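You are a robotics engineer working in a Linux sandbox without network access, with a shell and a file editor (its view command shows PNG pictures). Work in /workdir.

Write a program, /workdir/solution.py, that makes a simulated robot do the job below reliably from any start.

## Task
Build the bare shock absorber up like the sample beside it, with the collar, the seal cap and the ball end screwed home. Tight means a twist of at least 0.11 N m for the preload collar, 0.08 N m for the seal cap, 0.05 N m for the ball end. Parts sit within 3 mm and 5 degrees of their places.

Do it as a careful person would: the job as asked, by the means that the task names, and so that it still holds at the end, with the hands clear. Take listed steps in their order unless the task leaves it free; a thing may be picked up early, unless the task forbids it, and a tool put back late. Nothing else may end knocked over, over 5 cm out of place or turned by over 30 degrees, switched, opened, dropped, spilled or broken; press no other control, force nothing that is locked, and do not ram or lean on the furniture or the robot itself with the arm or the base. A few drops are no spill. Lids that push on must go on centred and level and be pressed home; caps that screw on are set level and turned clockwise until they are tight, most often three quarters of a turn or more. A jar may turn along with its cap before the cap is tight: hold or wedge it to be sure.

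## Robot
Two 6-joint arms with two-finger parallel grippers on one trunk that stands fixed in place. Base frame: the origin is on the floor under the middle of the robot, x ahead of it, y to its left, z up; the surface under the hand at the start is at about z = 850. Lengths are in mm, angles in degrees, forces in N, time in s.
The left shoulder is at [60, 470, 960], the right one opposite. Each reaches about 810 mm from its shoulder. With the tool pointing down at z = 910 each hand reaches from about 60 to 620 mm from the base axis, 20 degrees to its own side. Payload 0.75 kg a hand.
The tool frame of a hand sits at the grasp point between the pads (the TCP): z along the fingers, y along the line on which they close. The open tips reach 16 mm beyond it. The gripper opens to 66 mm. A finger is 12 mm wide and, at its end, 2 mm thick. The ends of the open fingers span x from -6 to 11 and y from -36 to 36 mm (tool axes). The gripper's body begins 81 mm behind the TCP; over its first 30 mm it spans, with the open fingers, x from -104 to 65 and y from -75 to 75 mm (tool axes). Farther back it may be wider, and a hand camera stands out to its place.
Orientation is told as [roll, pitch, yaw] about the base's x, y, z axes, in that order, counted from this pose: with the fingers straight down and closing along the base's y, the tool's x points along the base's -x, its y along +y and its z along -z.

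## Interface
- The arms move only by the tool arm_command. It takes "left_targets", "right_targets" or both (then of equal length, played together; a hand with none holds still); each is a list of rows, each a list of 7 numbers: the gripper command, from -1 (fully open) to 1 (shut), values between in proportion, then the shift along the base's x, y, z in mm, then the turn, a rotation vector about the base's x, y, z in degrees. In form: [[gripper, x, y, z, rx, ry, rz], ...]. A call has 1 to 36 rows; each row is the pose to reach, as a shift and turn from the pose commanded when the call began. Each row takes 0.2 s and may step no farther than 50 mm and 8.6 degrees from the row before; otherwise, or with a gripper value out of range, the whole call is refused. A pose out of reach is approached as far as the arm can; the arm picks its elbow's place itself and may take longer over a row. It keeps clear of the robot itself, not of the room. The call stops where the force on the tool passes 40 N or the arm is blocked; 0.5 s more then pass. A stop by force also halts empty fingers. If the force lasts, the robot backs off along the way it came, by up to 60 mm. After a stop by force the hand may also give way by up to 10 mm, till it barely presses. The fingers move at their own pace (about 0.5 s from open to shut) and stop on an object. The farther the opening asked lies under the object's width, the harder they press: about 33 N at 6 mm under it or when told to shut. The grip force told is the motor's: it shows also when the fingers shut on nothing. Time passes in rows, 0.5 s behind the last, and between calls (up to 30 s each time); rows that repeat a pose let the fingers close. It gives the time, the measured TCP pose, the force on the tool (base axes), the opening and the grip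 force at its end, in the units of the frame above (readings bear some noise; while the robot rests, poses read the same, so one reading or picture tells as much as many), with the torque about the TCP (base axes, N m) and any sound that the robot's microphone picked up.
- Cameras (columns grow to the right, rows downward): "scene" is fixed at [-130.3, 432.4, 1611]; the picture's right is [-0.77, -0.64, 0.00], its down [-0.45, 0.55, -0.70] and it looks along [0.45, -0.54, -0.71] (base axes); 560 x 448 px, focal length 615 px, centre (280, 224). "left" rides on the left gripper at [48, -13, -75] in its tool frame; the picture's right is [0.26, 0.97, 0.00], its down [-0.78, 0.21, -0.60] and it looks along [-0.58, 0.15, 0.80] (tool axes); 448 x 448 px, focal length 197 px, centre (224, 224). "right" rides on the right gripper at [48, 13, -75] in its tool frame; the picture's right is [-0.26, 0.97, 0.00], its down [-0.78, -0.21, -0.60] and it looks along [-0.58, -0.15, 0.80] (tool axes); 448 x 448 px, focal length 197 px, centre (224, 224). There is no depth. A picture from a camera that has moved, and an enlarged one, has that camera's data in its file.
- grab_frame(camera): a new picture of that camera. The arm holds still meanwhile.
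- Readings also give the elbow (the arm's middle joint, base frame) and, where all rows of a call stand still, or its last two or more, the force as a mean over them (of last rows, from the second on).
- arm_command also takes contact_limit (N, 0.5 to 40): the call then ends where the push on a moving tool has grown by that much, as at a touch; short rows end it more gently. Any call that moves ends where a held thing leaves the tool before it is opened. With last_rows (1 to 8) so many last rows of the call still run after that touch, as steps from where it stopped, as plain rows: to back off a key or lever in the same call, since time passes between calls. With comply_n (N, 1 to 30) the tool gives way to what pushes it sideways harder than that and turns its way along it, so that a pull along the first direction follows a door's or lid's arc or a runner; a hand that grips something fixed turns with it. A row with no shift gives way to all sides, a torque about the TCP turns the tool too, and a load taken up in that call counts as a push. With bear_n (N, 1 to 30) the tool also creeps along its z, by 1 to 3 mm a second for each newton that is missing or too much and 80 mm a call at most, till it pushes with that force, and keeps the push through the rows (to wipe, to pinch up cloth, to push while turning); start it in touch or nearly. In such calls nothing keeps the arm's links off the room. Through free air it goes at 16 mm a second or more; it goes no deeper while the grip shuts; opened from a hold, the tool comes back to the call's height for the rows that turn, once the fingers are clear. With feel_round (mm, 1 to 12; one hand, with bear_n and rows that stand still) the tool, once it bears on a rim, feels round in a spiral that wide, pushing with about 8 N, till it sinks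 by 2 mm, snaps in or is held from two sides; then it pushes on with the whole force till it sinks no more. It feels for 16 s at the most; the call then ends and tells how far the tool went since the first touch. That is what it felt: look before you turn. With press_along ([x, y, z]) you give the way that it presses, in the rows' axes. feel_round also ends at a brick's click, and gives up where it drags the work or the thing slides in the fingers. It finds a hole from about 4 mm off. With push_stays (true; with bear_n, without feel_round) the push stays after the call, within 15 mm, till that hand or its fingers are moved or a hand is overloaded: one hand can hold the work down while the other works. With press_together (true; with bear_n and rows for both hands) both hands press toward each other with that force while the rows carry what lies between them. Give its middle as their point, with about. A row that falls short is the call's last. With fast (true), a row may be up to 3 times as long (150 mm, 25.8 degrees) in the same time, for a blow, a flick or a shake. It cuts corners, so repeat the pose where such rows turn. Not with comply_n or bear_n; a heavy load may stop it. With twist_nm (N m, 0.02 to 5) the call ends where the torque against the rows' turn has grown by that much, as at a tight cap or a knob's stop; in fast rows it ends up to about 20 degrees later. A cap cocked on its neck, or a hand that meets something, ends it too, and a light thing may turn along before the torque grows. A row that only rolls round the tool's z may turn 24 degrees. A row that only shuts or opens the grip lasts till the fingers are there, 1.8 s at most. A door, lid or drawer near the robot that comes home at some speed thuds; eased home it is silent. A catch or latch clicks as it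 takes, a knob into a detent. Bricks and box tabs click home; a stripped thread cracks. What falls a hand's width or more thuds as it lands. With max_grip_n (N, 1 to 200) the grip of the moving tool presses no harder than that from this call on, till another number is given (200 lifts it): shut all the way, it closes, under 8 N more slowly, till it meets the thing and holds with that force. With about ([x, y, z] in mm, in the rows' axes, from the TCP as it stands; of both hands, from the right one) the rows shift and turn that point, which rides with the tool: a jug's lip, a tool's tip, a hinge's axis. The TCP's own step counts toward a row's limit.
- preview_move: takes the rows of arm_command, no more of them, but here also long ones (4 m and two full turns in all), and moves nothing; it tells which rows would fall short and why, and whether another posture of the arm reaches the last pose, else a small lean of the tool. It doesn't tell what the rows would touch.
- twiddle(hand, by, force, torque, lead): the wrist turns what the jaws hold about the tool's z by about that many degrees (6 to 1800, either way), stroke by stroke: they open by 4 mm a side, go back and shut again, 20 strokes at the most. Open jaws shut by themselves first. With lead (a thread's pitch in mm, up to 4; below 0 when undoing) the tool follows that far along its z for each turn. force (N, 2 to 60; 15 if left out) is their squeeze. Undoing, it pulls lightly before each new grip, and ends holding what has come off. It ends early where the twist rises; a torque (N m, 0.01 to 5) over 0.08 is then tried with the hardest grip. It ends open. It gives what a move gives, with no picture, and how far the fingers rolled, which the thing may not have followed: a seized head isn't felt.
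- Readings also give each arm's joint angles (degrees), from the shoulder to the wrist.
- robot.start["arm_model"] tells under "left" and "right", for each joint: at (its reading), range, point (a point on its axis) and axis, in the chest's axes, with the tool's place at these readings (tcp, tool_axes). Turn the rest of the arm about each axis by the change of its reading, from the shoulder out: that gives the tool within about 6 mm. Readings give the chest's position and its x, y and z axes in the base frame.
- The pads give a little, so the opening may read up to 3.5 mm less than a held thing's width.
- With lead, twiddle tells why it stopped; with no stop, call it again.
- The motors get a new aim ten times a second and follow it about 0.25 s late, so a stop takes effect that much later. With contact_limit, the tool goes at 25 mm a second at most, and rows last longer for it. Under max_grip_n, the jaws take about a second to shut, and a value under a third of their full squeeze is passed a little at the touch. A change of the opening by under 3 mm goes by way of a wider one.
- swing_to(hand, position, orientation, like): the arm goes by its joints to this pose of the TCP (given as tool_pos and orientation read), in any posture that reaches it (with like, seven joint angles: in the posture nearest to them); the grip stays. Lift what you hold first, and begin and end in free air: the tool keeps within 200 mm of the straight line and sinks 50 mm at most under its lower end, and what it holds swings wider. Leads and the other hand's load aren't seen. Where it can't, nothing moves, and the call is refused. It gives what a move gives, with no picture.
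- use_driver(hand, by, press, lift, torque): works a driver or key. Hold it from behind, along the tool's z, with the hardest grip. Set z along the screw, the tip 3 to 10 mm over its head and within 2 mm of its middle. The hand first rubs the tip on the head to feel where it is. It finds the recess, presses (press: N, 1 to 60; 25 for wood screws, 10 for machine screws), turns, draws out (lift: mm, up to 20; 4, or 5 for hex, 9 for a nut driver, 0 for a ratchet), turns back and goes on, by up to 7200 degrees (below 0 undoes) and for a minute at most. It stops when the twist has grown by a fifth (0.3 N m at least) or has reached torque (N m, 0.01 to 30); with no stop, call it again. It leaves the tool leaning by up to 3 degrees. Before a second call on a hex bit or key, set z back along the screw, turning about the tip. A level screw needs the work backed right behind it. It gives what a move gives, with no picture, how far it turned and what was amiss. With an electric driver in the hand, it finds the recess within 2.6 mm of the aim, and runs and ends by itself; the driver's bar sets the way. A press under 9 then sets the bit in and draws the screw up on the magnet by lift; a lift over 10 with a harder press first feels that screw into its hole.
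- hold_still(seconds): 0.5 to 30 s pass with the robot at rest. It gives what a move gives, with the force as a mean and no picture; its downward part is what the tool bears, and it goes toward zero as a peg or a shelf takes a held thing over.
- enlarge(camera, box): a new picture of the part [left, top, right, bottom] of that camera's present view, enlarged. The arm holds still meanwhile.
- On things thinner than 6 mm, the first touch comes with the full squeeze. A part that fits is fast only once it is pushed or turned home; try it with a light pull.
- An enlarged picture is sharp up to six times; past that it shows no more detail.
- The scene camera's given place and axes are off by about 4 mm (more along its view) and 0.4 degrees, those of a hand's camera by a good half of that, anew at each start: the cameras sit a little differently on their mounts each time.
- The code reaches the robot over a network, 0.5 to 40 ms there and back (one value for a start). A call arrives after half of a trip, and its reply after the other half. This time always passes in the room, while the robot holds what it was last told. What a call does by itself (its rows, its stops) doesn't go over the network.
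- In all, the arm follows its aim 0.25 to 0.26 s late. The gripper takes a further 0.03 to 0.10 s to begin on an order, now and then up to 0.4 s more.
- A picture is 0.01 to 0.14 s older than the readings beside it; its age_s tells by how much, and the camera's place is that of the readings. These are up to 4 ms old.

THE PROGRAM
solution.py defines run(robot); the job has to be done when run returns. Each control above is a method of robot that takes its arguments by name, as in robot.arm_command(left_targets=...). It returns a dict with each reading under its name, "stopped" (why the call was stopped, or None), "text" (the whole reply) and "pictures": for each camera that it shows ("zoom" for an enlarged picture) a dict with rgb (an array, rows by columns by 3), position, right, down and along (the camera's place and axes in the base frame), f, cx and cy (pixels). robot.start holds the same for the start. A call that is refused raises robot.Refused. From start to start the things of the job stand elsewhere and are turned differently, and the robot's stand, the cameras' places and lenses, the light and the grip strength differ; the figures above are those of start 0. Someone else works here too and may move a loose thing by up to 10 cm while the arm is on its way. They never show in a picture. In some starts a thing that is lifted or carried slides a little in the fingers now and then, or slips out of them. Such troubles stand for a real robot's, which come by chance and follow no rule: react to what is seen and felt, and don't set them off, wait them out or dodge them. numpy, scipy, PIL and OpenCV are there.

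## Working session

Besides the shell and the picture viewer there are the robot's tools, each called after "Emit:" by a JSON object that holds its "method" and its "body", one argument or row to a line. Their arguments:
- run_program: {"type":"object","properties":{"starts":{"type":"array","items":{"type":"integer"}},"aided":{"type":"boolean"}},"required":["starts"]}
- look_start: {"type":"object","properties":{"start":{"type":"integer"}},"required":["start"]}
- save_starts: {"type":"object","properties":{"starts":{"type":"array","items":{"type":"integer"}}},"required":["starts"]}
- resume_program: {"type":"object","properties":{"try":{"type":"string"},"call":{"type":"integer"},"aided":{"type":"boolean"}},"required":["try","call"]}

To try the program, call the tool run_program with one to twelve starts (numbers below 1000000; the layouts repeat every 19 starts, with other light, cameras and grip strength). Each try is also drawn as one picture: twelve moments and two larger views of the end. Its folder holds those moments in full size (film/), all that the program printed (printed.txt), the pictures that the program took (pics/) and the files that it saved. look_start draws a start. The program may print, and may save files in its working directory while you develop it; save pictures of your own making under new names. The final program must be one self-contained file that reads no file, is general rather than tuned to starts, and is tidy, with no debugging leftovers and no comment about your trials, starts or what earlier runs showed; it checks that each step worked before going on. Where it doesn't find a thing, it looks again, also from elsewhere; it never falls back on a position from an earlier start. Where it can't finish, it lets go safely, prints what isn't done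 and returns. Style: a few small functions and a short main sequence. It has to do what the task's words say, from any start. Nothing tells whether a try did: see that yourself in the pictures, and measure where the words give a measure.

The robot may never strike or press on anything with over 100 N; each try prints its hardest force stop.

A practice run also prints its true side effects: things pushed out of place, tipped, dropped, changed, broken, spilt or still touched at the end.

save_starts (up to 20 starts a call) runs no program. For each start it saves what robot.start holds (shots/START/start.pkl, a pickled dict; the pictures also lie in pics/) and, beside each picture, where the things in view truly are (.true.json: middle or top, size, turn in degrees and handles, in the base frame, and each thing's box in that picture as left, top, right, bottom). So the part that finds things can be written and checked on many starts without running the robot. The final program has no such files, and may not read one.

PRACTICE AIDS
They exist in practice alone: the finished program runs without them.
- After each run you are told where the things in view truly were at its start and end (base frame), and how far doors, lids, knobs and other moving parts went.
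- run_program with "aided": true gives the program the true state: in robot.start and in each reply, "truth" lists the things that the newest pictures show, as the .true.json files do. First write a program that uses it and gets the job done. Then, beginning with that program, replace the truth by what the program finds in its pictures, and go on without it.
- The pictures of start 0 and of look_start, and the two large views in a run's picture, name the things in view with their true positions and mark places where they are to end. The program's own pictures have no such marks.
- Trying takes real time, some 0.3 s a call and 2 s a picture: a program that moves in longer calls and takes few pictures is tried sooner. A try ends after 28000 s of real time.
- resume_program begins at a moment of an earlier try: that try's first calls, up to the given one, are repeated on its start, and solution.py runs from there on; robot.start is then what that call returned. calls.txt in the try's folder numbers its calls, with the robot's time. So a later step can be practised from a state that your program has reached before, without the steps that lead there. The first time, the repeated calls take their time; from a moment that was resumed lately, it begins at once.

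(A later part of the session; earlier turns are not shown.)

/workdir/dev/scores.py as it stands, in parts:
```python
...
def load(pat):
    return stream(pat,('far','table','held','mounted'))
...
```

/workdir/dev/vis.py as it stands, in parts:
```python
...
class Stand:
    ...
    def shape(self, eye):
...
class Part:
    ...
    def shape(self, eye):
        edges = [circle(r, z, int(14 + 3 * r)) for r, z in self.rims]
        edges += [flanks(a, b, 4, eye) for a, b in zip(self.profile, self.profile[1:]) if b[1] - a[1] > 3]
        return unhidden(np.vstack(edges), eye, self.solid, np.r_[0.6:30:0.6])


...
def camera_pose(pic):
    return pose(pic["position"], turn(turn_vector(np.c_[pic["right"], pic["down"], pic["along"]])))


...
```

Emit:
{"method": "run_program", "body": {
  "starts": [3000,3001,3002,3003,3004,3005,3006,3007,3008,3009,3010,3011]
}}

```text
start 3000: the program ran to its end; ended at 1087 s after 769 calls; force stops 0; side effects: none; picture: runs/032_start3000/film.png
truly, at the start (base frame, mm): bump stop middle [301.0, -17.0, 855.0], turned 10.0 degrees; spacer ring middle [319.0, 224.0, 854.0], turned 50.0 degrees; shock spring middle [449.0, -94.0, 882.0], turned 95.0 degrees; spring cup middle [306.0, 326.0, 856.0], turned -15.0 degrees; preload collar middle [397.0, -159.0, 854.0], turned -66.0 degrees; seal cap middle [476.0, 92.0, 856.0], turned -174.0 degrees; ball end middle [296.0, -135.0, 864.0], turned -165.0 degrees; pack C connector middle [556.0, 589.0, 879.0], turned to -0.0 degrees (shut 0.0, open 40.0); charging lead plug middle [565.0, 477.0, 853.0], turned 0.0 degrees; battery pack middle [556.0, 603.0, 869.0], turned -90.0 degrees; transmitter power switch middle [607.0, 217.0, 1042.0], slid to 0.0 (shut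 0.0, open 8.0); red charging lead middle [623.0, 385.0, 853.0]; black charging lead middle [626.0, 392.0, 854.0]; pack D connector middle [656.0, 589.0, 879.0], turned to -0.0 degrees (shut 0.0, open 40.0); truing lever middle [626.0, -97.0, 1005.0], turned to -0.0 degrees (shut 0.0, open 28.0); steering wheel middle [566.0, 156.0, 1002.0], turned to 0.0 degrees (shut 0.0, open 35.0)
truly, at the end (base frame, mm): bump stop middle [375.0, -20.0, 947.0], turned 109.0 degrees; spacer ring middle [375.0, -20.0, 897.0], turned 39.0 degrees; shock spring middle [374.0, -21.0, 933.0], turned 71.0 degrees; spring cup middle [375.0, -20.0, 968.0], turned -49.0 degrees; preload collar middle [375.0, -20.0, 888.0], turned -57.0 degrees; seal cap middle [375.0, -20.0, 936.0], turned -121.0 degrees; ball end middle [375.0, -20.0, 988.0], turned 87.0 degrees; pack C connector middle [556.0, 589.0, 879.0], turned to -0.0 degrees (shut 0.0, open 40.0); charging lead plug middle [565.0, 477.0, 853.0], turned 0.0 degrees; transmitter power switch middle [607.0, 217.0, 1042.0], slid to 0.0 (shut 0.0, open 8.0); battery pack middle [556.0, 603.0, 869.0], turned -90.0 degrees; steering wheel middle [566.0, 156.0, 1002.0], turned to 0.0 degrees (shut 0.0, open 35.0)
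truly, parts that move: pack C connector turns from 0 (shut) to 40 (open) degrees: -0 at the start, -0 to -0 on the way, -0 at the end; transmitter power switch slides from 0 (shut) to 8 (open) mm: 0 at the start, 0 to 0 on the way, 0 at the end; pack D connector turns from 0 (shut) to 40 (open) degrees: -0 at the start, -0 to -0 on the way, -0 at the end; truing lever turns from 0 (shut) to 28 (open) degrees: -0 at the start, -0 to -0 on the way, -0 at the end; steering wheel turns from 0 (shut) to 35 (open) degrees: 0 at the start, 0 to 0 on the way, 0 at the end; truer arbor turns from 0 (shut) to 360 (open) degrees: -0 at the start, -0 to -0 on the way, -0 at the end; truer switch slides from 0 (shut) to 12 (open) mm: 0 at the start, 0 to 0 on the way, 0 at the end; steering trim knob turns from -90 (shut) to 90 (open) degrees: -0 at the start, -0 to -0 on the way, -0 at the end
The preload collar is screwed home with 0.30 N m.
The seal cap is screwed home with 0.34 N m.
The ball end is screwed home with 0.15 N m.
The shock absorber is built.

start 3001: the program ran to its end; ended at 977 s after 734 calls; force stops 0; side effects: none; picture: runs/032_start3001/film.png
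truly, at the start (base frame, mm): bump stop middle [459.0, 240.0, 855.0], turned -88.0 degrees; spacer ring middle [310.0, 289.0, 854.0], turned -135.0 degrees; shock spring middle [428.0, -94.0, 882.0], turned -179.0 degrees; spring cup middle [501.0, 126.0, 856.0], turned 90.0 degrees; preload collar middle [480.0, -56.0, 854.0], turned -84.0 degrees; seal cap middle [349.0, 350.0, 856.0], turned 126.0 degrees; ball end middle [330.0, 28.0, 864.0], turned 68.0 degrees; steering wheel middle [566.0, 306.0, 1002.0], turned to 0.0 degrees (shut 0.0, open 35.0); steering trim knob middle [607.0, 318.0, 1043.0], turned to -0.0 degrees (shut -90.0, open 90.0); truing lever middle [626.0, 53.0, 1005.0], turned to -0.0 degrees (shut 0.0, open 28.0); yellow-ringed spare front wheel middle [560.0, 200.0, 867.0], turned -90.0 degrees; transmitter power switch middle [607.0, 367.0, 1042.0], slid to 0.0 (shut 0.0, open 8.0); truer switch middle [594.0, 104.0, 890.0], slid to 0.0 (shut 0.0, open 12.0); radio transmitter middle [610.0, 332.0, 966.0], turned -90.0 degrees; truer arbor middle [633.0, 30.0, 920.0], turned to -0.0 degrees (shut 0.0, open 360.0); sanding block middle [590.0, -165.0, 865.0], turned 0.0 degrees
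truly, at the end (base frame, mm): bump stop middle [375.0, 130.0, 947.0], turned -6.0 degrees; spacer ring middle [375.0, 130.0, 897.0], turned 173.0 degrees; shock spring middle [375.0, 130.0, 933.0], turned -151.0 degrees; spring cup middle [375.0, 130.0, 968.0], turned -173.0 degrees; preload collar middle [375.0, 130.0, 888.0], turned 146.0 degrees; seal cap middle [375.0, 130.0, 936.0], turned 96.0 degrees; ball end middle [375.0, 130.0, 988.0], turned -17.0 degrees; transmitter power switch middle [607.0, 367.0, 1042.0], slid to 0.0 (shut 0.0, open 8.0); steering wheel middle [566.0, 306.0, 1002.0], turned to 0.0 degrees (shut 0.0, open 35.0); steering trim knob middle [607.0, 318.0, 1043.0], turned to -0.0 degrees (shut -90.0, open 90.0); radio transmitter middle [610.0, 332.0, 966.0], turned -90.0 degrees
truly, parts that move: steering wheel turns from 0 (shut) to 35 (open) degrees: 0 at the start, 0 to 0 on the way, 0 at the end; steering trim knob turns from -90 (shut) to 90 (open) degrees: -0 at the start, -0 to -0 on the way, -0 at the end; truing lever turns from 0 (shut) to 28 (open) degrees: -0 at the start, -0 to -0 on the way, -0 at the end; transmitter power switch slides from 0 (shut) to 8 (open) mm: 0 at the start, 0 to 0 on the way, 0 at the end; truer switch slides from 0 (shut) to 12 (open) mm: 0 at the start, 0 to 0 on the way, 0 at the end; truer arbor turns from 0 (shut) to 360 (open) degrees: -0 at the start, -0 to -0 on the way, -0 at the end; throttle trigger turns from 0 (shut) to 24 (open) degrees: -0 at the start, -0 to -0 on the way, -0 at the end
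The preload collar is screwed home with 0.22 N m.
The seal cap is screwed home with 0.27 N m.
The ball end is screwed home with 0.12 N m.
The shock absorber is built.

start 3002: the program ran to its end; ended at 909 s after 674 calls; force stops 0; side effects: none; picture: runs/032_start3002/film.png
truly, at the start (base frame, mm): bump stop middle [318.0, 212.0, 855.0], turned -156.0 degrees; spacer ring middle [440.0, -34.0, 854.0], turned -117.0 degrees; shock spring middle [343.0, -64.0, 882.0], turned 111.0 degrees; spring cup middle [265.0, 91.0, 856.0], turned 45.0 degrees; preload collar middle [334.0, -165.0, 854.0], turned -164.0 degrees; seal cap middle [371.0, 226.0, 856.0], turned -62.0 degrees; ball end middle [236.0, 40.0, 864.0], turned -93.0 degrees; steering wheel middle [516.0, 206.0, 1002.0], turned to 0.0 degrees (shut 0.0, open 35.0); truing lever middle [576.0, -47.0, 1005.0], turned to -0.0 degrees (shut 0.0, open 28.0); steering trim knob middle [557.0, 218.0, 1043.0], turned to -0.0 degrees (shut -90.0, open 90.0); transmitter power switch middle [557.0, 267.0, 1042.0], slid to 0.0 (shut 0.0, open 8.0); truer switch middle [544.0, 4.0, 890.0], slid to 0.0 (shut 0.0, open 12.0); truer arbor middle [583.0, -70.0, 920.0], turned to -0.0 degrees (shut 0.0, open 360.0); radio transmitter middle [560.0, 232.0, 966.0], turned -90.0 degrees; yellow-ringed spare front wheel middle [510.0, 100.0, 867.0], turned -90.0 degrees; tyre truer middle [600.0, -70.0, 910.0], turned -90.0 degrees
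truly, at the end (base frame, mm): bump stop middle [325.0, 30.0, 947.0], turned 158.0 degrees; spacer ring middle [325.0, 30.0, 897.0], turned 19.0 degrees; shock spring middle [325.0, 29.0, 933.0], turned 139.0 degrees; spring cup middle [325.0, 30.0, 968.0], turned 72.0 degrees; preload collar middle [325.0, 30.0, 888.0], turned -151.0 degrees; seal cap middle [325.0, 30.0, 936.0], turned -52.0 degrees; ball end middle [325.0, 30.0, 988.0], turned -120.0 degrees; transmitter power switch middle [557.0, 267.0, 1042.0], slid to 0.0 (shut 0.0, open 8.0); steering wheel middle [516.0, 206.0, 1002.0], turned to 0.0 degrees (shut 0.0, open 35.0); steering trim knob middle [557.0, 218.0, 1043.0], turned to -0.0 degrees (shut -90.0, open 90.0); throttle trigger middle [560.0, 259.0, 951.0], turned to -0.0 degrees (shut 0.0, open 24.0); red charging lead middle [573.0, 435.0, 853.0]; radio transmitter middle [560.0, 232.0, 966.0], turned -90.0 degrees; black charging lead middle [576.0, 442.0, 854.0]; sanding block middle [540.0, -265.0, 865.0], turned 0.0 degrees
truly, parts that move: steering wheel turns from 0 (shut) to 35 (open) degrees: 0 at the start, 0 to 0 on the way, 0 at the end; truing lever turns from 0 (shut) to 28 (open) degrees: -0 at the start, -0 to -0 on the way, -0 at the end; steering trim knob turns from -90 (shut) to 90 (open) degrees: -0 at the start, -0 to -0 on the way, -0 at the end; transmitter power switch slides from 0 (shut) to 8 (open) mm: 0 at the start, 0 to 0 on the way, 0 at the end; truer switch slides from 0 (shut) to 12 (open) mm: 0 at the start, 0 to 0 on the way, 0 at the end; truer arbor turns from 0 (shut) to 360 (open) degrees: -0 at the start, -0 to -0 on the way, -0 at the end; throttle trigger turns from 0 (shut) to 24 (open) degrees: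 -0 at the start, -0 to -0 on the way, -0 at the end
The preload collar is screwed home with 0.28 N m.
The seal cap is screwed home with 0.20 N m.
The ball end is screwed home with 0.10 N m.
The shock absorber is built.

start 3003: the program ran to its end; ended at 569 s after 415 calls; force stops 0; side effects: none; picture: runs/032_start3003/film.png
truly, at the start (base frame, mm): bump stop middle [261.0, -11.0, 855.0], turned 86.0 degrees; spacer ring middle [408.0, 206.0, 854.0], turned -52.0 degrees; shock spring middle [387.0, 80.0, 882.0], turned -138.0 degrees; spring cup middle [405.0, 414.0, 856.0], turned 103.0 degrees; preload collar middle [446.0, 13.0, 854.0], turned 142.0 degrees; seal cap middle [266.0, 276.0, 856.0], turned -91.0 degrees; ball end middle [311.0, 53.0, 864.0], turned -110.0 degrees; steering wheel middle [516.0, 306.0, 1002.0], turned to 0.0 degrees (shut 0.0, open 35.0); steering trim knob middle [557.0, 318.0, 1043.0], turned to -0.0 degrees (shut -90.0, open 90.0); transmitter power switch middle [557.0, 367.0, 1042.0], slid to 0.0 (shut 0.0, open 8.0); truing lever middle [576.0, 53.0, 1005.0], turned to -0.0 degrees (shut 0.0, open 28.0); radio transmitter middle [560.0, 332.0, 966.0], turned -90.0 degrees; yellow-ringed spare front wheel middle [510.0, 200.0, 867.0], turned -90.0 degrees; truer arbor middle [583.0, 30.0, 920.0], turned to -0.0 degrees (shut 0.0, open 360.0); truer switch middle [544.0, 104.0, 890.0], slid to 0.0 (shut 0.0, open 12.0); sanding block middle [540.0, -165.0, 865.0], turned 0.0 degrees
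truly, at the end (base frame, mm): bump stop middle [260.0, -34.0, 856.0], turned 64.0 degrees; spacer ring middle [325.0, 131.0, 897.0], turned -51.0 degrees; shock spring middle [387.0, 80.0, 882.0], turned -138.0 degrees; spring cup middle [405.0, 414.0, 856.0], turned 103.0 degrees; preload collar middle [325.0, 130.0, 889.0], turned -78.0 degrees; seal cap middle [325.0, 130.0, 936.0], turned -151.0 degrees; ball end middle [311.0, 53.0, 864.0], turned -110.0 degrees; transmitter power switch middle [557.0, 367.0, 1042.0], slid to 0.0 (shut 0.0, open 8.0); steering wheel middle [516.0, 306.0, 1002.0], turned to 0.0 degrees (shut 0.0, open 35.0); steering trim knob middle [557.0, 318.0, 1043.0], turned to -0.0 degrees (shut -90.0, open 90.0); radio transmitter middle [560.0, 332.0, 966.0], turned -90.0 degrees; red charging lead middle [573.0, 535.0, 853.0]; black charging lead middle [576.0, 542.0, 854.0]
truly, parts that move: steering wheel turns from 0 (shut) to 35 (open) degrees: 0 at the start, 0 to 0 on the way, 0 at the end; steering trim knob turns from -90 (shut) to 90 (open) degrees: -0 at the start, -0 to -0 on the way, -0 at the end; transmitter power switch slides from 0 (shut) to 8 (open) mm: 0 at the start, 0 to 0 on the way, 0 at the end; truing lever turns from 0 (shut) to 28 (open) degrees: -0 at the start, -0 to -0 on the way, -0 at the end; truer arbor turns from 0 (shut) to 360 (open) degrees: -0 at the start, -0 to -0 on the way, -0 at the end; truer switch slides from 0 (shut) to 12 (open) mm: 0 at the start, 0 to 0 on the way, 0 at the end; throttle trigger turns from 0 (shut) to 24 (open) degrees: -0 at the start, -0 to -0 on the way, -0 at the end; pack D connector turns from 0 (shut) to 40 (open) degrees: -0 at the start, -0 to -0 on the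 way, -0 at the end
The preload collar is screwed home with 0.29 N m.
The seal cap is screwed home with 0.14 N m.
Trying again: stopped in row 7 (left hand): the held thing left the tool; the commanded pose is now the measured one.
Stopped: the bump stop could not be put on. Not done: bump stop, shock spring, spring cup, ball end.

start 3004: the program ran to its end; ended at 838 s after 634 calls; force stops 0; side effects: none; picture: runs/032_start3004/film.png
truly, at the start (base frame, mm): bump stop middle [258.0, -80.0, 855.0], turned 163.0 degrees; spacer ring middle [257.0, 258.0, 854.0], turned 47.0 degrees; shock spring middle [430.0, 165.0, 882.0], turned -54.0 degrees; spring cup middle [347.0, 25.0, 856.0], turned -132.0 degrees; preload collar middle [346.0, -62.0, 854.0], turned -23.0 degrees; seal cap middle [350.0, 365.0, 856.0], turned 43.0 degrees; ball end middle [227.0, -26.0, 864.0], turned -144.0 degrees; steering wheel middle [516.0, 306.0, 1002.0], turned to 0.0 degrees (shut 0.0, open 35.0); steering trim knob middle [557.0, 318.0, 1043.0], turned to -0.0 degrees (shut -90.0, open 90.0); transmitter power switch middle [557.0, 367.0, 1042.0], slid to 0.0 (shut 0.0, open 8.0); truing lever middle [576.0, 53.0, 1005.0], turned to -0.0 degrees (shut 0.0, open 28.0); yellow-ringed spare front wheel middle [510.0, 200.0, 867.0], turned -90.0 degrees; radio transmitter middle [560.0, 332.0, 966.0], turned -90.0 degrees; truer arbor middle [583.0, 30.0, 920.0], turned to -0.0 degrees (shut 0.0, open 360.0); sanding block middle [540.0, -165.0, 865.0], turned 0.0 degrees; tyre truer middle [600.0, 30.0, 910.0], turned -90.0 degrees
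truly, at the end (base frame, mm): bump stop middle [325.0, 130.0, 947.0], turned 114.0 degrees; spacer ring middle [325.0, 130.0, 897.0], turned -23.0 degrees; shock spring middle [325.0, 130.0, 933.0], turned 71.0 degrees; spring cup middle [325.0, 130.0, 968.0], turned -125.0 degrees; preload collar middle [325.0, 130.0, 888.0], turned -30.0 degrees; seal cap middle [325.0, 130.0, 936.0], turned 41.0 degrees; ball end middle [325.0, 130.0, 988.0], turned 132.0 degrees; transmitter power switch middle [557.0, 367.0, 1042.0], slid to 0.0 (shut 0.0, open 8.0); steering wheel middle [516.0, 306.0, 1002.0], turned to 0.0 degrees (shut 0.0, open 35.0); steering trim knob middle [557.0, 318.0, 1043.0], turned to -0.0 degrees (shut -90.0, open 90.0); radio transmitter middle [560.0, 332.0, 966.0], turned -90.0 degrees; pack C connector middle [506.0, 739.0, 879.0], turned to -0.0 degrees (shut 0.0, open 40.0)
truly, parts that move: steering wheel turns from 0 (shut) to 35 (open) degrees: 0 at the start, 0 to 0 on the way, 0 at the end; steering trim knob turns from -90 (shut) to 90 (open) degrees: -0 at the start, -0 to -0 on the way, -0 at the end; transmitter power switch slides from 0 (shut) to 8 (open) mm: 0 at the start, 0 to 0 on the way, 0 at the end; truing lever turns from 0 (shut) to 28 (open) degrees: -0 at the start, -0 to -0 on the way, -0 at the end; truer arbor turns from 0 (shut) to 360 (open) degrees: -0 at the start, -0 to -0 on the way, -0 at the end; pack C connector turns from 0 (shut) to 40 (open) degrees: -0 at the start, -0 to -0 on the way, -0 at the end; truer switch slides from 0 (shut) to 12 (open) mm: 0 at the start, 0 to 0 on the way, 0 at the end; throttle trigger turns from 0 (shut) to 24 (open) degrees: -0 at the start, -0 to -0 on the way,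 -0 at the end
The preload collar is screwed home with 0.32 N m.
The seal cap is screwed home with 0.16 N m.
The ball end is screwed home with 0.13 N m.
The shock absorber is built.

start 3005: the program ran to its end; ended at 917 s after 732 calls; force stops 0; side effects: none; picture: runs/032_start3005/film.png
truly, at the start (base frame, mm): bump stop middle [292.0, -98.0, 855.0], turned 8.0 degrees; spacer ring middle [373.0, 448.0, 854.0], turned -94.0 degrees; shock spring middle [250.0, 54.0, 882.0], turned 121.0 degrees; spring cup middle [299.0, 343.0, 856.0], turned -17.0 degrees; preload collar middle [400.0, 158.0, 854.0], turned -31.0 degrees; seal cap middle [381.0, 309.0, 856.0], turned 131.0 degrees; ball end middle [409.0, -56.0, 864.0], turned -71.0 degrees; steering wheel middle [516.0, 306.0, 1002.0], turned to 0.0 degrees (shut 0.0, open 35.0); truing lever middle [576.0, 53.0, 1005.0], turned to -0.0 degrees (shut 0.0, open 28.0); steering trim knob middle [557.0, 318.0, 1043.0], turned to -0.0 degrees (shut -90.0, open 90.0); yellow-ringed spare front wheel middle [510.0, 200.0, 867.0], turned -90.0 degrees; truer arbor middle [583.0, 30.0, 920.0], turned to -0.0 degrees (shut 0.0, open 360.0); sanding block middle [540.0, -165.0, 865.0], turned 0.0 degrees; transmitter power switch middle [557.0, 367.0, 1042.0], slid to 0.0 (shut 0.0, open 8.0); radio transmitter middle [560.0, 332.0, 966.0], turned -90.0 degrees; tyre truer middle [600.0, 30.0, 910.0], turned -90.0 degrees
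truly, at the end (base frame, mm): bump stop middle [325.0, 130.0, 947.0], turned 35.0 degrees; spacer ring middle [325.0, 130.0, 897.0], turned -52.0 degrees; shock spring middle [325.0, 130.0, 933.0], turned 129.0 degrees; spring cup middle [325.0, 130.0, 968.0], turned -44.0 degrees; preload collar middle [325.0, 130.0, 888.0], turned 99.0 degrees; seal cap middle [325.0, 130.0, 936.0], turned -110.0 degrees; ball end middle [325.0, 130.0, 988.0], turned 8.0 degrees; transmitter power switch middle [557.0, 367.0, 1042.0], slid to 0.0 (shut 0.0, open 8.0); steering wheel middle [516.0, 306.0, 1002.0], turned to 0.0 degrees (shut 0.0, open 35.0); steering trim knob middle [557.0, 318.0, 1043.0], turned to -0.0 degrees (shut -90.0, open 90.0); radio transmitter middle [560.0, 332.0, 966.0], turned -90.0 degrees
truly, parts that move: steering wheel turns from 0 (shut) to 35 (open) degrees: 0 at the start, 0 to 0 on the way, 0 at the end; truing lever turns from 0 (shut) to 28 (open) degrees: -0 at the start, -0 to -0 on the way, -0 at the end; steering trim knob turns from -90 (shut) to 90 (open) degrees: -0 at the start, -0 to -0 on the way, -0 at the end; truer arbor turns from 0 (shut) to 360 (open) degrees: -0 at the start, -0 to -0 on the way, -0 at the end; transmitter power switch slides from 0 (shut) to 8 (open) mm: 0 at the start, 0 to 0 on the way, 0 at the end; truer switch slides from 0 (shut) to 12 (open) mm: 0 at the start, 0 to 0 on the way, 0 at the end; throttle trigger turns from 0 (shut) to 24 (open) degrees: -0 at the start, -0 to -0 on the way, -0 at the end; pack D connector turns from 0 (shut) to 40 (open) degrees: -0 at the start, -0 to -0 on the way, -0 at the end
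The preload collar is screwed home with 0.21 N m.
The seal cap is screwed home with 0.18 N m.
The ball end is screwed home with 0.15 N m.
The shock absorber is built.

start 3006: the program ran to its end; ended at 811 s after 611 calls; force stops 0; side effects: none; picture: runs/032_start3006/film.png
truly, at the start (base frame, mm): bump stop middle [404.0, 86.0, 855.0], turned -111.0 degrees; spacer ring middle [320.0, 29.0, 854.0], turned -171.0 degrees; shock spring middle [308.0, -33.0, 882.0], turned 98.0 degrees; spring cup middle [409.0, 239.0, 856.0], turned 109.0 degrees; preload collar middle [454.0, 24.0, 854.0], turned 99.0 degrees; seal cap middle [453.0, 115.0, 856.0], turned -36.0 degrees; ball end middle [345.0, -75.0, 864.0], turned -67.0 degrees; steering wheel middle [516.0, 306.0, 1002.0], turned to 0.0 degrees (shut 0.0, open 35.0); steering trim knob middle [557.0, 318.0, 1043.0], turned to -0.0 degrees (shut -90.0, open 90.0); transmitter power switch middle [557.0, 367.0, 1042.0], slid to 0.0 (shut 0.0, open 8.0); yellow-ringed spare front wheel middle [510.0, 200.0, 867.0], turned -90.0 degrees; truing lever middle [576.0, 53.0, 1005.0], turned to -0.0 degrees (shut 0.0, open 28.0); radio transmitter middle [560.0, 332.0, 966.0], turned -90.0 degrees; sanding block middle [540.0, -165.0, 865.0], turned 0.0 degrees; truer arbor middle [583.0, 30.0, 920.0], turned to -0.0 degrees (shut 0.0, open 360.0); tyre truer middle [600.0, 30.0, 910.0], turned -90.0 degrees
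truly, at the end (base frame, mm): bump stop middle [325.0, 130.0, 947.0], turned -95.0 degrees; spacer ring middle [325.0, 130.0, 897.0], turned -141.0 degrees; shock spring middle [326.0, 130.0, 933.0], turned 106.0 degrees; spring cup middle [325.0, 130.0, 968.0], turned 177.0 degrees; preload collar middle [325.0, 130.0, 888.0], turned 141.0 degrees; seal cap middle [325.0, 130.0, 936.0], turned 73.0 degrees; ball end middle [325.0, 130.0, 988.0], turned 66.0 degrees; transmitter power switch middle [557.0, 367.0, 1042.0], slid to 0.0 (shut 0.0, open 8.0); steering wheel middle [516.0, 306.0, 1002.0], turned to 0.0 degrees (shut 0.0, open 35.0); steering trim knob middle [557.0, 318.0, 1043.0], turned to -0.0 degrees (shut -90.0, open 90.0); radio transmitter middle [560.0, 332.0, 966.0], turned -90.0 degrees
truly, parts that move: steering wheel turns from 0 (shut) to 35 (open) degrees: 0 at the start, 0 to 0 on the way, 0 at the end; steering trim knob turns from -90 (shut) to 90 (open) degrees: -0 at the start, -0 to -0 on the way, -0 at the end; transmitter power switch slides from 0 (shut) to 8 (open) mm: 0 at the start, 0 to 0 on the way, 0 at the end; truing lever turns from 0 (shut) to 28 (open) degrees: -0 at the start, -0 to -0 on the way, -0 at the end; truer arbor turns from 0 (shut) to 360 (open) degrees: -0 at the start, -0 to -0 on the way, -0 at the end; truer switch slides from 0 (shut) to 12 (open) mm: 0 at the start, 0 to 0 on the way, 0 at the end
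Trying again: the preload collar does not show under the hand.
The preload collar is screwed home with 0.29 N m.
The seal cap is screwed home with 0.15 N m.
The ball end is screwed home with 0.13 N m.
The shock absorber is built.

start 3007: the program ran to its end; ended at 1160 s after 797 calls; force stops 0; side effects: none; picture: runs/032_start3007/film.png
truly, at the start (base frame, mm): bump stop middle [370.0, 137.0, 855.0], turned 58.0 degrees; spacer ring middle [515.0, 176.0, 854.0], turned -62.0 degrees; shock spring middle [461.0, -78.0, 882.0], turned -45.0 degrees; spring cup middle [358.0, 342.0, 856.0], turned 78.0 degrees; preload collar middle [553.0, 18.0, 854.0], turned 127.0 degrees; seal cap middle [505.0, 222.0, 856.0], turned -178.0 degrees; ball end middle [349.0, 15.0, 864.0], turned -39.0 degrees; steering wheel middle [616.0, 206.0, 1002.0], turned to 0.0 degrees (shut 0.0, open 35.0); steering trim knob middle [657.0, 218.0, 1043.0], turned to -0.0 degrees (shut -90.0, open 90.0); truing lever middle [676.0, -47.0, 1005.0], turned to -0.0 degrees (shut 0.0, open 28.0); yellow-ringed spare front wheel middle [610.0, 100.0, 867.0], turned -90.0 degrees; transmitter power switch middle [657.0, 267.0, 1042.0], slid to 0.0 (shut 0.0, open 8.0); truer switch middle [644.0, 4.0, 890.0], slid to 0.0 (shut 0.0, open 12.0); radio transmitter middle [660.0, 232.0, 966.0], turned -90.0 degrees
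truly, at the end (base frame, mm): bump stop middle [425.0, 30.0, 947.0], turned -35.0 degrees; spacer ring middle [425.0, 30.0, 897.0], turned -23.0 degrees; shock spring middle [425.0, 30.0, 933.0], turned -46.0 degrees; spring cup middle [425.0, 30.0, 968.0], turned 42.0 degrees; preload collar middle [425.0, 30.0, 888.0], turned 157.0 degrees; seal cap middle [425.0, 30.0, 936.0], turned -168.0 degrees; ball end middle [425.0, 30.0, 988.0], turned -156.0 degrees; transmitter power switch middle [657.0, 267.0, 1042.0], slid to 0.0 (shut 0.0, open 8.0)
truly, parts that move: steering wheel turns from 0 (shut) to 35 (open) degrees: 0 at the start, 0 to 0 on the way, 0 at the end; steering trim knob turns from -90 (shut) to 90 (open) degrees: -0 at the start, -0 to -0 on the way, -0 at the end; truing lever turns from 0 (shut) to 28 (open) degrees: -0 at the start, -0 to -0 on the way, -0 at the end; transmitter power switch slides from 0 (shut) to 8 (open) mm: 0 at the start, 0 to 0 on the way, 0 at the end; truer switch slides from 0 (shut) to 12 (open) mm: 0 at the start, 0 to 0 on the way, 0 at the end; truer arbor turns from 0 (shut) to 360 (open) degrees: -0 at the start, -0 to -0 on the way, -0 at the end; throttle trigger turns from 0 (shut) to 24 (open) degrees: -0 at the start, -0 to -0 on the way, -0 at the end; pack C connector turns from 0 (shut) to 40 (open) degrees: -0 at the start, -0 to -0 on the way, -0 at the end
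The preload collar is screwed home with 0.27 N m.
The seal cap is screwed home with 0.19 N m.
The ball end is screwed home with 0.16 N m.
The shock absorber is built.

start 3008: the program ran to its end; ended at 955 s after 737 calls; force stops 0; side effects: none; picture: runs/032_start3008/film.png
truly, at the start (base frame, mm): bump stop middle [436.0, 125.0, 855.0], turned -42.0 degrees; spacer ring middle [374.0, 342.0, 854.0], turned 124.0 degrees; shock spring middle [423.0, -44.0, 882.0], turned 5.0 degrees; spring cup middle [429.0, 380.0, 856.0], turned 45.0 degrees; preload collar middle [314.0, 42.0, 854.0], turned 111.0 degrees; seal cap middle [446.0, 70.0, 856.0], turned 50.0 degrees; ball end middle [250.0, 98.0, 864.0], turned -26.0 degrees; steering wheel middle [516.0, 306.0, 1002.0], turned to 0.0 degrees (shut 0.0, open 35.0); steering trim knob middle [557.0, 318.0, 1043.0], turned to -0.0 degrees (shut -90.0, open 90.0); transmitter power switch middle [557.0, 367.0, 1042.0], slid to 0.0 (shut 0.0, open 8.0); truing lever middle [576.0, 53.0, 1005.0], turned to -0.0 degrees (shut 0.0, open 28.0); radio transmitter middle [560.0, 332.0, 966.0], turned -90.0 degrees; yellow-ringed spare front wheel middle [510.0, 200.0, 867.0], turned -90.0 degrees; sanding block middle [540.0, -165.0, 865.0], turned 0.0 degrees; truer arbor middle [583.0, 30.0, 920.0], turned to -0.0 degrees (shut 0.0, open 360.0); truer switch middle [544.0, 104.0, 890.0], slid to 0.0 (shut 0.0, open 12.0)
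truly, at the end (base frame, mm): bump stop middle [325.0, 130.0, 947.0], turned 58.0 degrees; spacer ring middle [325.0, 130.0, 897.0], turned 23.0 degrees; shock spring middle [325.0, 130.0, 933.0], turned 162.0 degrees; spring cup middle [325.0, 130.0, 968.0], turned 160.0 degrees; preload collar middle [325.0, 130.0, 888.0], turned 175.0 degrees; seal cap middle [325.0, 130.0, 936.0], turned -179.0 degrees; ball end middle [325.0, 130.0, 988.0], turned -62.0 degrees; transmitter power switch middle [557.0, 367.0, 1042.0], slid to 0.0 (shut 0.0, open 8.0); steering wheel middle [516.0, 306.0, 1002.0], turned to 0.0 degrees (shut 0.0, open 35.0); steering trim knob middle [557.0, 318.0, 1043.0], turned to -0.0 degrees (shut -90.0, open 90.0); radio transmitter middle [560.0, 332.0, 966.0], turned -90.0 degrees; red charging lead middle [573.0, 535.0, 853.0]; black charging lead middle [576.0, 542.0, 854.0]; pack C connector middle [506.0, 739.0, 879.0], turned to -0.0 degrees (shut 0.0, open 40.0)
truly, parts that move: steering wheel turns from 0 (shut) to 35 (open) degrees: 0 at the start, 0 to 0 on the way, 0 at the end; steering trim knob turns from -90 (shut) to 90 (open) degrees: -0 at the start, -0 to -0 on the way, -0 at the end; transmitter power switch slides from 0 (shut) to 8 (open) mm: 0 at the start, 0 to 0 on the way, 0 at the end; truing lever turns from 0 (shut) to 28 (open) degrees: -0 at the start, -0 to -0 on the way, -0 at the end; truer arbor turns from 0 (shut) to 360 (open) degrees: -0 at the start, -0 to -0 on the way, -0 at the end; truer switch slides from 0 (shut) to 12 (open) mm: 0 at the start, 0 to 0 on the way, 0 at the end; pack C connector turns from 0 (shut) to 40 (open) degrees: -0 at the start, -0 to -0 on the way, -0 at the end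; throttle trigger turns from 0 (shut) to 24 (open) degrees: -0 at the start, -0 to -0 on the way, -0 at the end
Trying again: the preload collar does not show under the hand.
The preload collar is screwed home with 0.24 N m.
The seal cap is screwed home with 0.23 N m.
The ball end is screwed home with 0.12 N m.
The shock absorber is built.

start 3009: the program ran to its end; ended at 985 s after 724 calls; force stops 0; side effects: none; picture: runs/032_start3009/film.png
truly, at the start (base frame, mm): bump stop middle [468.0, -220.0, 855.0], turned -133.0 degrees; spacer ring middle [360.0, 100.0, 854.0], turned -63.0 degrees; shock spring middle [431.0, -125.0, 882.0], turned -87.0 degrees; spring cup middle [398.0, 155.0, 856.0], turned 29.0 degrees; preload collar middle [477.0, -111.0, 854.0], turned -180.0 degrees; seal cap middle [447.0, -52.0, 856.0], turned 46.0 degrees; ball end middle [315.0, -40.0, 864.0], turned 161.0 degrees; steering wheel middle [566.0, 56.0, 1002.0], turned to 0.0 degrees (shut 0.0, open 35.0); steering trim knob middle [607.0, 68.0, 1043.0], turned to -0.0 degrees (shut -90.0, open 90.0); transmitter power switch middle [607.0, 117.0, 1042.0], slid to 0.0 (shut 0.0, open 8.0); radio transmitter middle [610.0, 82.0, 966.0], turned -90.0 degrees; truing lever middle [626.0, -197.0, 1005.0], turned to -0.0 degrees (shut 0.0, open 28.0); yellow-ringed spare front wheel middle [560.0, -50.0, 867.0], turned -90.0 degrees; truer arbor middle [633.0, -220.0, 920.0], turned to -0.0 degrees (shut 0.0, open 360.0)
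truly, at the end (base frame, mm): bump stop middle [375.0, -120.0, 947.0], turned 94.0 degrees; spacer ring middle [375.0, -120.0, 897.0], turned -64.0 degrees; shock spring middle [375.0, -120.0, 933.0], turned 150.0 degrees; spring cup middle [375.0, -120.0, 968.0], turned -55.0 degrees; preload collar middle [375.0, -120.0, 888.0], turned 60.0 degrees; seal cap middle [375.0, -120.0, 936.0], turned -102.0 degrees; ball end middle [375.0, -120.0, 988.0], turned -32.0 degrees; pack C connector middle [556.0, 489.0, 879.0], turned to -0.0 degrees (shut 0.0, open 40.0); battery pack middle [556.0, 503.0, 869.0], turned -90.0 degrees; sanding block middle [590.0, -415.0, 865.0], turned 0.0 degrees
truly, parts that move: steering wheel turns from 0 (shut) to 35 (open) degrees: 0 at the start, 0 to 0 on the way, 0 at the end; steering trim knob turns from -90 (shut) to 90 (open) degrees: -0 at the start, -0 to -0 on the way, -0 at the end; transmitter power switch slides from 0 (shut) to 8 (open) mm: 0 at the start, 0 to 0 on the way, 0 at the end; truing lever turns from 0 (shut) to 28 (open) degrees: -0 at the start, -0 to -0 on the way, -0 at the end; truer arbor turns from 0 (shut) to 360 (open) degrees: -0 at the start, -0 to -0 on the way, -0 at the end; pack C connector turns from 0 (shut) to 40 (open) degrees: -0 at the start, -0 to -0 on the way, -0 at the end; throttle trigger turns from 0 (shut) to 24 (open) degrees: -0 at the start, -0 to -0 on the way, -0 at the end; truer switch slides from 0 (shut) to 12 (open) mm: 0 at the start, 0 to 0 on the way, 0 at the end
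The preload collar is screwed home with 0.36 N m.
The seal cap is screwed home with 0.29 N m.
The ball end is screwed home with 0.15 N m.
The shock absorber is built.

start 3010: the program ran to its end; ended at 1227 s after 896 calls; force stops 0; side effects: none; picture: runs/032_start3010/film.png
truly, at the start (base frame, mm): bump stop middle [233.0, 177.0, 855.0], turned 70.0 degrees; spacer ring middle [403.0, 104.0, 854.0], turned -141.0 degrees; shock spring middle [446.0, -188.0, 882.0], turned 165.0 degrees; spring cup middle [346.0, 236.0, 856.0], turned 5.0 degrees; preload collar middle [244.0, 79.0, 854.0], turned -172.0 degrees; seal cap middle [334.0, 335.0, 856.0], turned -9.0 degrees; ball end middle [300.0, 176.0, 864.0], turned -102.0 degrees; steering wheel middle [516.0, 206.0, 1002.0], turned to 0.0 degrees (shut 0.0, open 35.0); transmitter power switch middle [557.0, 267.0, 1042.0], slid to 0.0 (shut 0.0, open 8.0); steering trim knob middle [557.0, 218.0, 1043.0], turned to -0.0 degrees (shut -90.0, open 90.0); throttle trigger middle [560.0, 259.0, 951.0], turned to -0.0 degrees (shut 0.0, open 24.0); radio transmitter middle [560.0, 232.0, 966.0], turned -90.0 degrees; truing lever middle [575.0, -47.0, 1005.0], turned to -0.0 degrees (shut 0.0, open 28.0); yellow-ringed spare front wheel middle [510.0, 100.0, 867.0], turned -90.0 degrees; truer switch middle [544.0, 4.0, 890.0], slid to 0.0 (shut 0.0, open 12.0); truer arbor middle [583.0, -70.0, 920.0], turned to -0.0 degrees (shut 0.0, open 360.0)
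truly, at the end (base frame, mm): bump stop middle [325.0, 30.0, 947.0], turned 74.0 degrees; spacer ring middle [326.0, 30.0, 897.0], turned -50.0 degrees; shock spring middle [325.0, 29.0, 933.0], turned 113.0 degrees; spring cup middle [325.0, 30.0, 968.0], turned -8.0 degrees; preload collar middle [325.0, 30.0, 888.0], turned -121.0 degrees; seal cap middle [325.0, 30.0, 936.0], turned -39.0 degrees; ball end middle [325.0, 30.0, 988.0], turned -103.0 degrees; transmitter power switch middle [557.0, 267.0, 1042.0], slid to 0.0 (shut 0.0, open 8.0); steering wheel middle [516.0, 206.0, 1002.0], turned to 0.0 degrees (shut 0.0, open 35.0); steering trim knob middle [557.0, 218.0, 1043.0], turned to -0.0 degrees (shut -90.0, open 90.0); throttle trigger middle [560.0, 259.0, 951.0], turned to -0.0 degrees (shut 0.0, open 24.0); battery pack middle [507.0, 653.0, 869.0], turned -90.0 degrees; radio transmitter middle [560.0, 232.0, 966.0], turned -90.0 degrees; red charging lead middle [573.0, 435.0, 853.0]; black charging lead middle [576.0, 442.0, 854.0]; sanding block middle [540.0, -265.0, 865.0], turned 0.0 degrees
truly, parts that move: steering wheel turns from 0 (shut) to 35 (open) degrees: 0 at the start, 0 to 0 on the way, 0 at the end; transmitter power switch slides from 0 (shut) to 8 (open) mm: 0 at the start, 0 to 0 on the way, 0 at the end; steering trim knob turns from -90 (shut) to 90 (open) degrees: -0 at the start, -0 to -0 on the way, -0 at the end; throttle trigger turns from 0 (shut) to 24 (open) degrees: -0 at the start, -0 to -0 on the way, -0 at the end; truing lever turns from 0 (shut) to 28 (open) degrees: -0 at the start, -0 to -0 on the way, -0 at the end; truer switch slides from 0 (shut) to 12 (open) mm: 0 at the start, 0 to 0 on the way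, 0 at the end; truer arbor turns from 0 (shut) to 360 (open) degrees: -0 at the start, -0 to -0 on the way, -0 at the end
The preload collar is screwed home with 0.43 N m.
Trying again: the spacer ring does not show under the hand.
The seal cap is screwed home with 0.26 N m.
Trying again: the shock spring does not go down.
Trying again: the shock spring does not go down.
Trying again: the shock spring does not go down.
The ball end is screwed home with 0.14 N m.
The shock absorber is built.

start 3011: the program ran to its end; ended at 852 s after 641 calls; force stops 0; side effects: none; picture: runs/032_start3011/film.png
truly, at the start (base frame, mm): bump stop middle [397.0, 284.0, 855.0], turned -76.0 degrees; spacer ring middle [484.0, 315.0, 854.0], turned 92.0 degrees; shock spring middle [283.0, 75.0, 882.0], turned 12.0 degrees; spring cup middle [349.0, 255.0, 856.0], turned 106.0 degrees; preload collar middle [475.0, 200.0, 854.0], turned -85.0 degrees; seal cap middle [438.0, 96.0, 856.0], turned -163.0 degrees; ball end middle [296.0, 145.0, 864.0], turned 4.0 degrees; transmitter power switch middle [607.0, 317.0, 1042.0], slid to 0.0 (shut 0.0, open 8.0); steering wheel middle [566.0, 256.0, 1002.0], turned to 0.0 degrees (shut 0.0, open 35.0); steering trim knob middle [607.0, 268.0, 1043.0], turned to -0.0 degrees (shut -90.0, open 90.0); radio transmitter middle [610.0, 282.0, 966.0], turned -90.0 degrees; charging lead plug middle [565.0, 577.0, 853.0], turned 0.0 degrees; red charging lead middle [623.0, 485.0, 853.0]; black charging lead middle [626.0, 492.0, 854.0]; pack C connector middle [556.0, 689.0, 879.0], turned to -0.0 degrees (shut 0.0, open 40.0); battery pack middle [556.0, 703.0, 869.0], turned -90.0 degrees
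truly, at the end (base frame, mm): bump stop middle [375.0, 80.0, 947.0], turned -154.0 degrees; spacer ring middle [375.0, 81.0, 897.0], turned -142.0 degrees; shock spring middle [375.0, 79.0, 933.0], turned 0.0 degrees; spring cup middle [375.0, 80.0, 968.0], turned -48.0 degrees; preload collar middle [375.0, 80.0, 888.0], turned 72.0 degrees; seal cap middle [375.0, 80.0, 936.0], turned -81.0 degrees; ball end middle [375.0, 80.0, 988.0], turned -10.0 degrees; transmitter power switch middle [607.0, 317.0, 1042.0], slid to 0.0 (shut 0.0, open 8.0); steering wheel middle [566.0, 256.0, 1002.0], turned to 0.0 degrees (shut 0.0, open 35.0); steering trim knob middle [607.0, 268.0, 1043.0], turned to -0.0 degrees (shut -90.0, open 90.0); charging lead plug middle [565.0, 577.0, 853.0], turned 0.0 degrees; radio transmitter middle [610.0, 282.0, 966.0], turned -90.0 degrees; pack C connector middle [556.0, 689.0, 879.0], turned to -0.0 degrees (shut 0.0, open 40.0)
truly, parts that move: transmitter power switch slides from 0 (shut) to 8 (open) mm: 0 at the start, 0 to 0 on the way, 0 at the end; steering wheel turns from 0 (shut) to 35 (open) degrees: 0 at the start, 0 to 0 on the way, 0 at the end; steering trim knob turns from -90 (shut) to 90 (open) degrees: -0 at the start, -0 to -0 on the way, -0 at the end; pack C connector turns from 0 (shut) to 40 (open) degrees: -0 at the start, -0 to -0 on the way, -0 at the end; truing lever turns from 0 (shut) to 28 (open) degrees: -0 at the start, -0 to -0 on the way, -0 at the end; truer switch slides from 0 (shut) to 12 (open) mm: 0 at the start, 0 to 0 on the way, 0 at the end; truer arbor turns from 0 (shut) to 360 (open) degrees: -0 at the start, -0 to -0 on the way, -0 at the end
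Trying again: the preload collar does not show under the hand.
The preload collar is screwed home with 0.38 N m.
The seal cap is screwed home with 0.16 N m.
The ball end is screwed home with 0.16 N m.
The shock absorber is built.
```

```bash
cd /workdir; ls runs/032_start3003 | head; ls runs/032_start3003/pics | tail -50 | tr '\n' ' '; tail -60 runs/032_start3003/calls.txt | cut -c1-220
```

```text
calls.txt
film
film.png
pics
printed.txt
solution.py
387_zoom.json 387_zoom.png 390_zoom.json 390_zoom.png 391_zoom.json 391_zoom.png 392_zoom.json 392_zoom.png 396_zoom.json 396_zoom.png 410_zoom.json 410_zoom.png 411_zoom.json 411_zoom.png 415_zoom.json 415_zoom.png 416_zoom.json 416_zoom.png 418_zoom.json 418_zoom.png 420_zoom.json 420_zoom.png 422_zoom.json 422_zoom.png 425_zoom.json 425_zoom.png 427_zoom.json 427_zoom.png 431_zoom.json 431_zoom.png 434_zoom.json 434_zoom.png 437_zoom.json 437_zoom.png 440_zoom.json 440_zoom.png 442_zoom.json 442_zoom.png 446_zoom.json 446_zoom.png 449_zoom.json 449_zoom.png 452_zoom.json 452_zoom.png 455_zoom.json 455_zoom.png 457_zoom.json 457_zoom.png 460_zoom.json 460_zoom.png 356 456.2 s arm_command
357 457.1 s arm_command
358 458.1 s arm_command
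359 459.1 s arm_command
360 460.1 s arm_command
361 462.0 s arm_command
362 462.9 s arm_command
363 464.7 s arm_command
364 465.7 s arm_command
365 468.2 s arm_command
366 469.6 s arm_command
367 469.6 s enlarge
368 470.1 s enlarge
369 473.9 s arm_command
370 478.3 s arm_command
371 478.3 s enlarge
372 478.7 s enlarge
373 482.2 s arm_command
374 482.3 s enlarge
375 487.6 s arm_command
376 487.6 s enlarge
377 491.9 s arm_command
378 491.9 s enlarge
379 495.5 s arm_command
380 497.0 s arm_command
381 497.1 s enlarge
382 500.2 s arm_command
383 500.2 s enlarge
384 503.4 s arm_command
385 507.2 s arm_command
386 507.2 s enlarge
387 511.2 s arm_command
388 513.2 s arm_command
389 513.2 s enlarge
390 515.4 s arm_command
391 519.0 s arm_command
392 519.1 s enlarge
393 523.0 s arm_command
394 525.9 s arm_command
395 525.9 s enlarge
396 531.2 s arm_command
397 531.2 s enlarge
398 534.7 s arm_command
399 538.5 s arm_command
400 538.5 s enlarge
401 542.5 s arm_command
402 545.5 s arm_command
403 545.5 s enlarge
404 548.7 s arm_command
405 551.9 s arm_command
406 551.9 s enlarge
407 555.4 s arm_command
408 557.8 s arm_command
409 557.8 s enlarge
410 562.2 s arm_command
411 562.2 s enlarge
412 564.9 s arm_command
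413 565.0 s enlarge
414 567.5 s arm_command
415 568.9 s arm_command
```

View /workdir/runs/032_start3003/film.png

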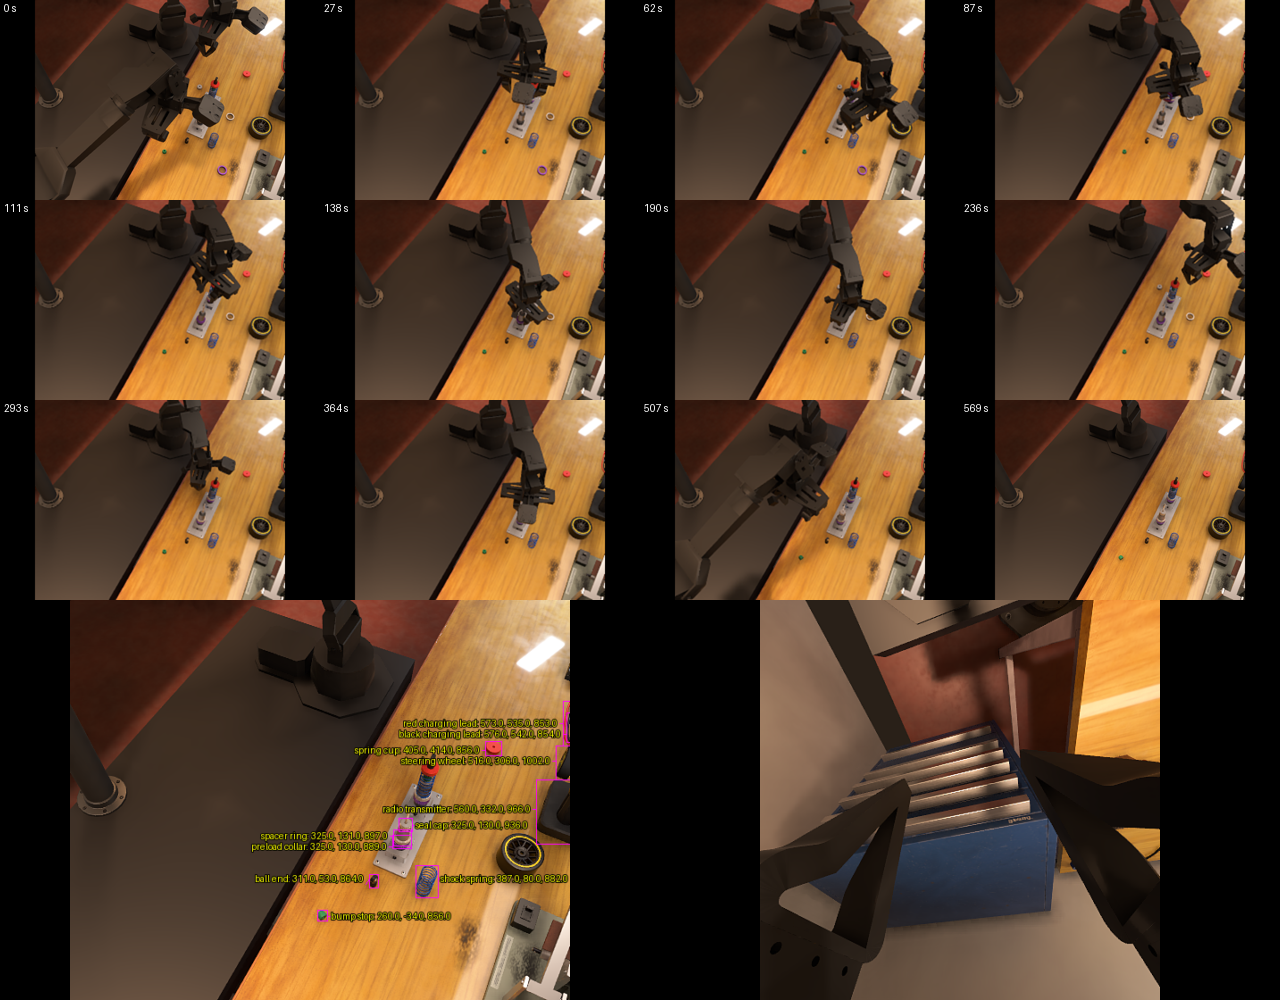

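```bash
cd /workdir; cat > /tmp/crop.py <<'EOF'
import sys, json, glob, numpy as np, cv2
from PIL import Image
run, P = sys.argv[1], np.array(list(map(float, sys.argv[2].split(','))))
first = int(sys.argv[3])
tiles=[]
for f in sorted(glob.glob(f'{run}/pics/*.json')):
    n=int(f.split('/')[-1].split('_')[0])
    if n<first: continue
    j=json.load(open(f)); im=np.array(Image.open(f[:-5]+'.png').convert('RGB'))
    k=j if 'position' in j else list(j.values())[0]
    R=np.c_[k['right'],k['down'],k['along']]; X=(P-np.array(k['position']))@R
    if X[2]<=0: continue
    u,v=X[:2]/X[2]*k['f']+[k['cx'],k['cy']]
    r=int(40*k['f']/X[2])
    if not(0<u<im.shape[1] and 0<v<im.shape[0]): continue
    c=cv2.getRectSubPix(im,(2*r,2*r),(float(u),float(v)))
    c=cv2.resize(c,(256,256),interpolation=cv2.INTER_CUBIC)
    cv2.putText(c,str(n),(3,14),0,0.5,(255,255,255),1)
    tiles.append(c)
while len(tiles)%5: tiles.append(np.zeros((256,256,3),np.uint8))
Image.fromarray(np.vstack([np.hstack(tiles[i:i+5]) for i in range(0,min(len(tiles),15),5)])).save('/tmp/crop.png')
EOF
cat runs/032_start3003/pics/416_zoom.json; python /tmp/crop.py runs/032_start3003 260,-34,856 385
```

```text
{"position": [208.1, 26.1, 1144.2], "right": [-0.3698, 0.8664, 0.3354], "down": [0.644, -0.0212, 0.7647], "along": [0.6696, 0.4988, -0.5502], "f": 550.9, "cx": 224.0, "cy": 467.6, "age_s": 0.031}
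```

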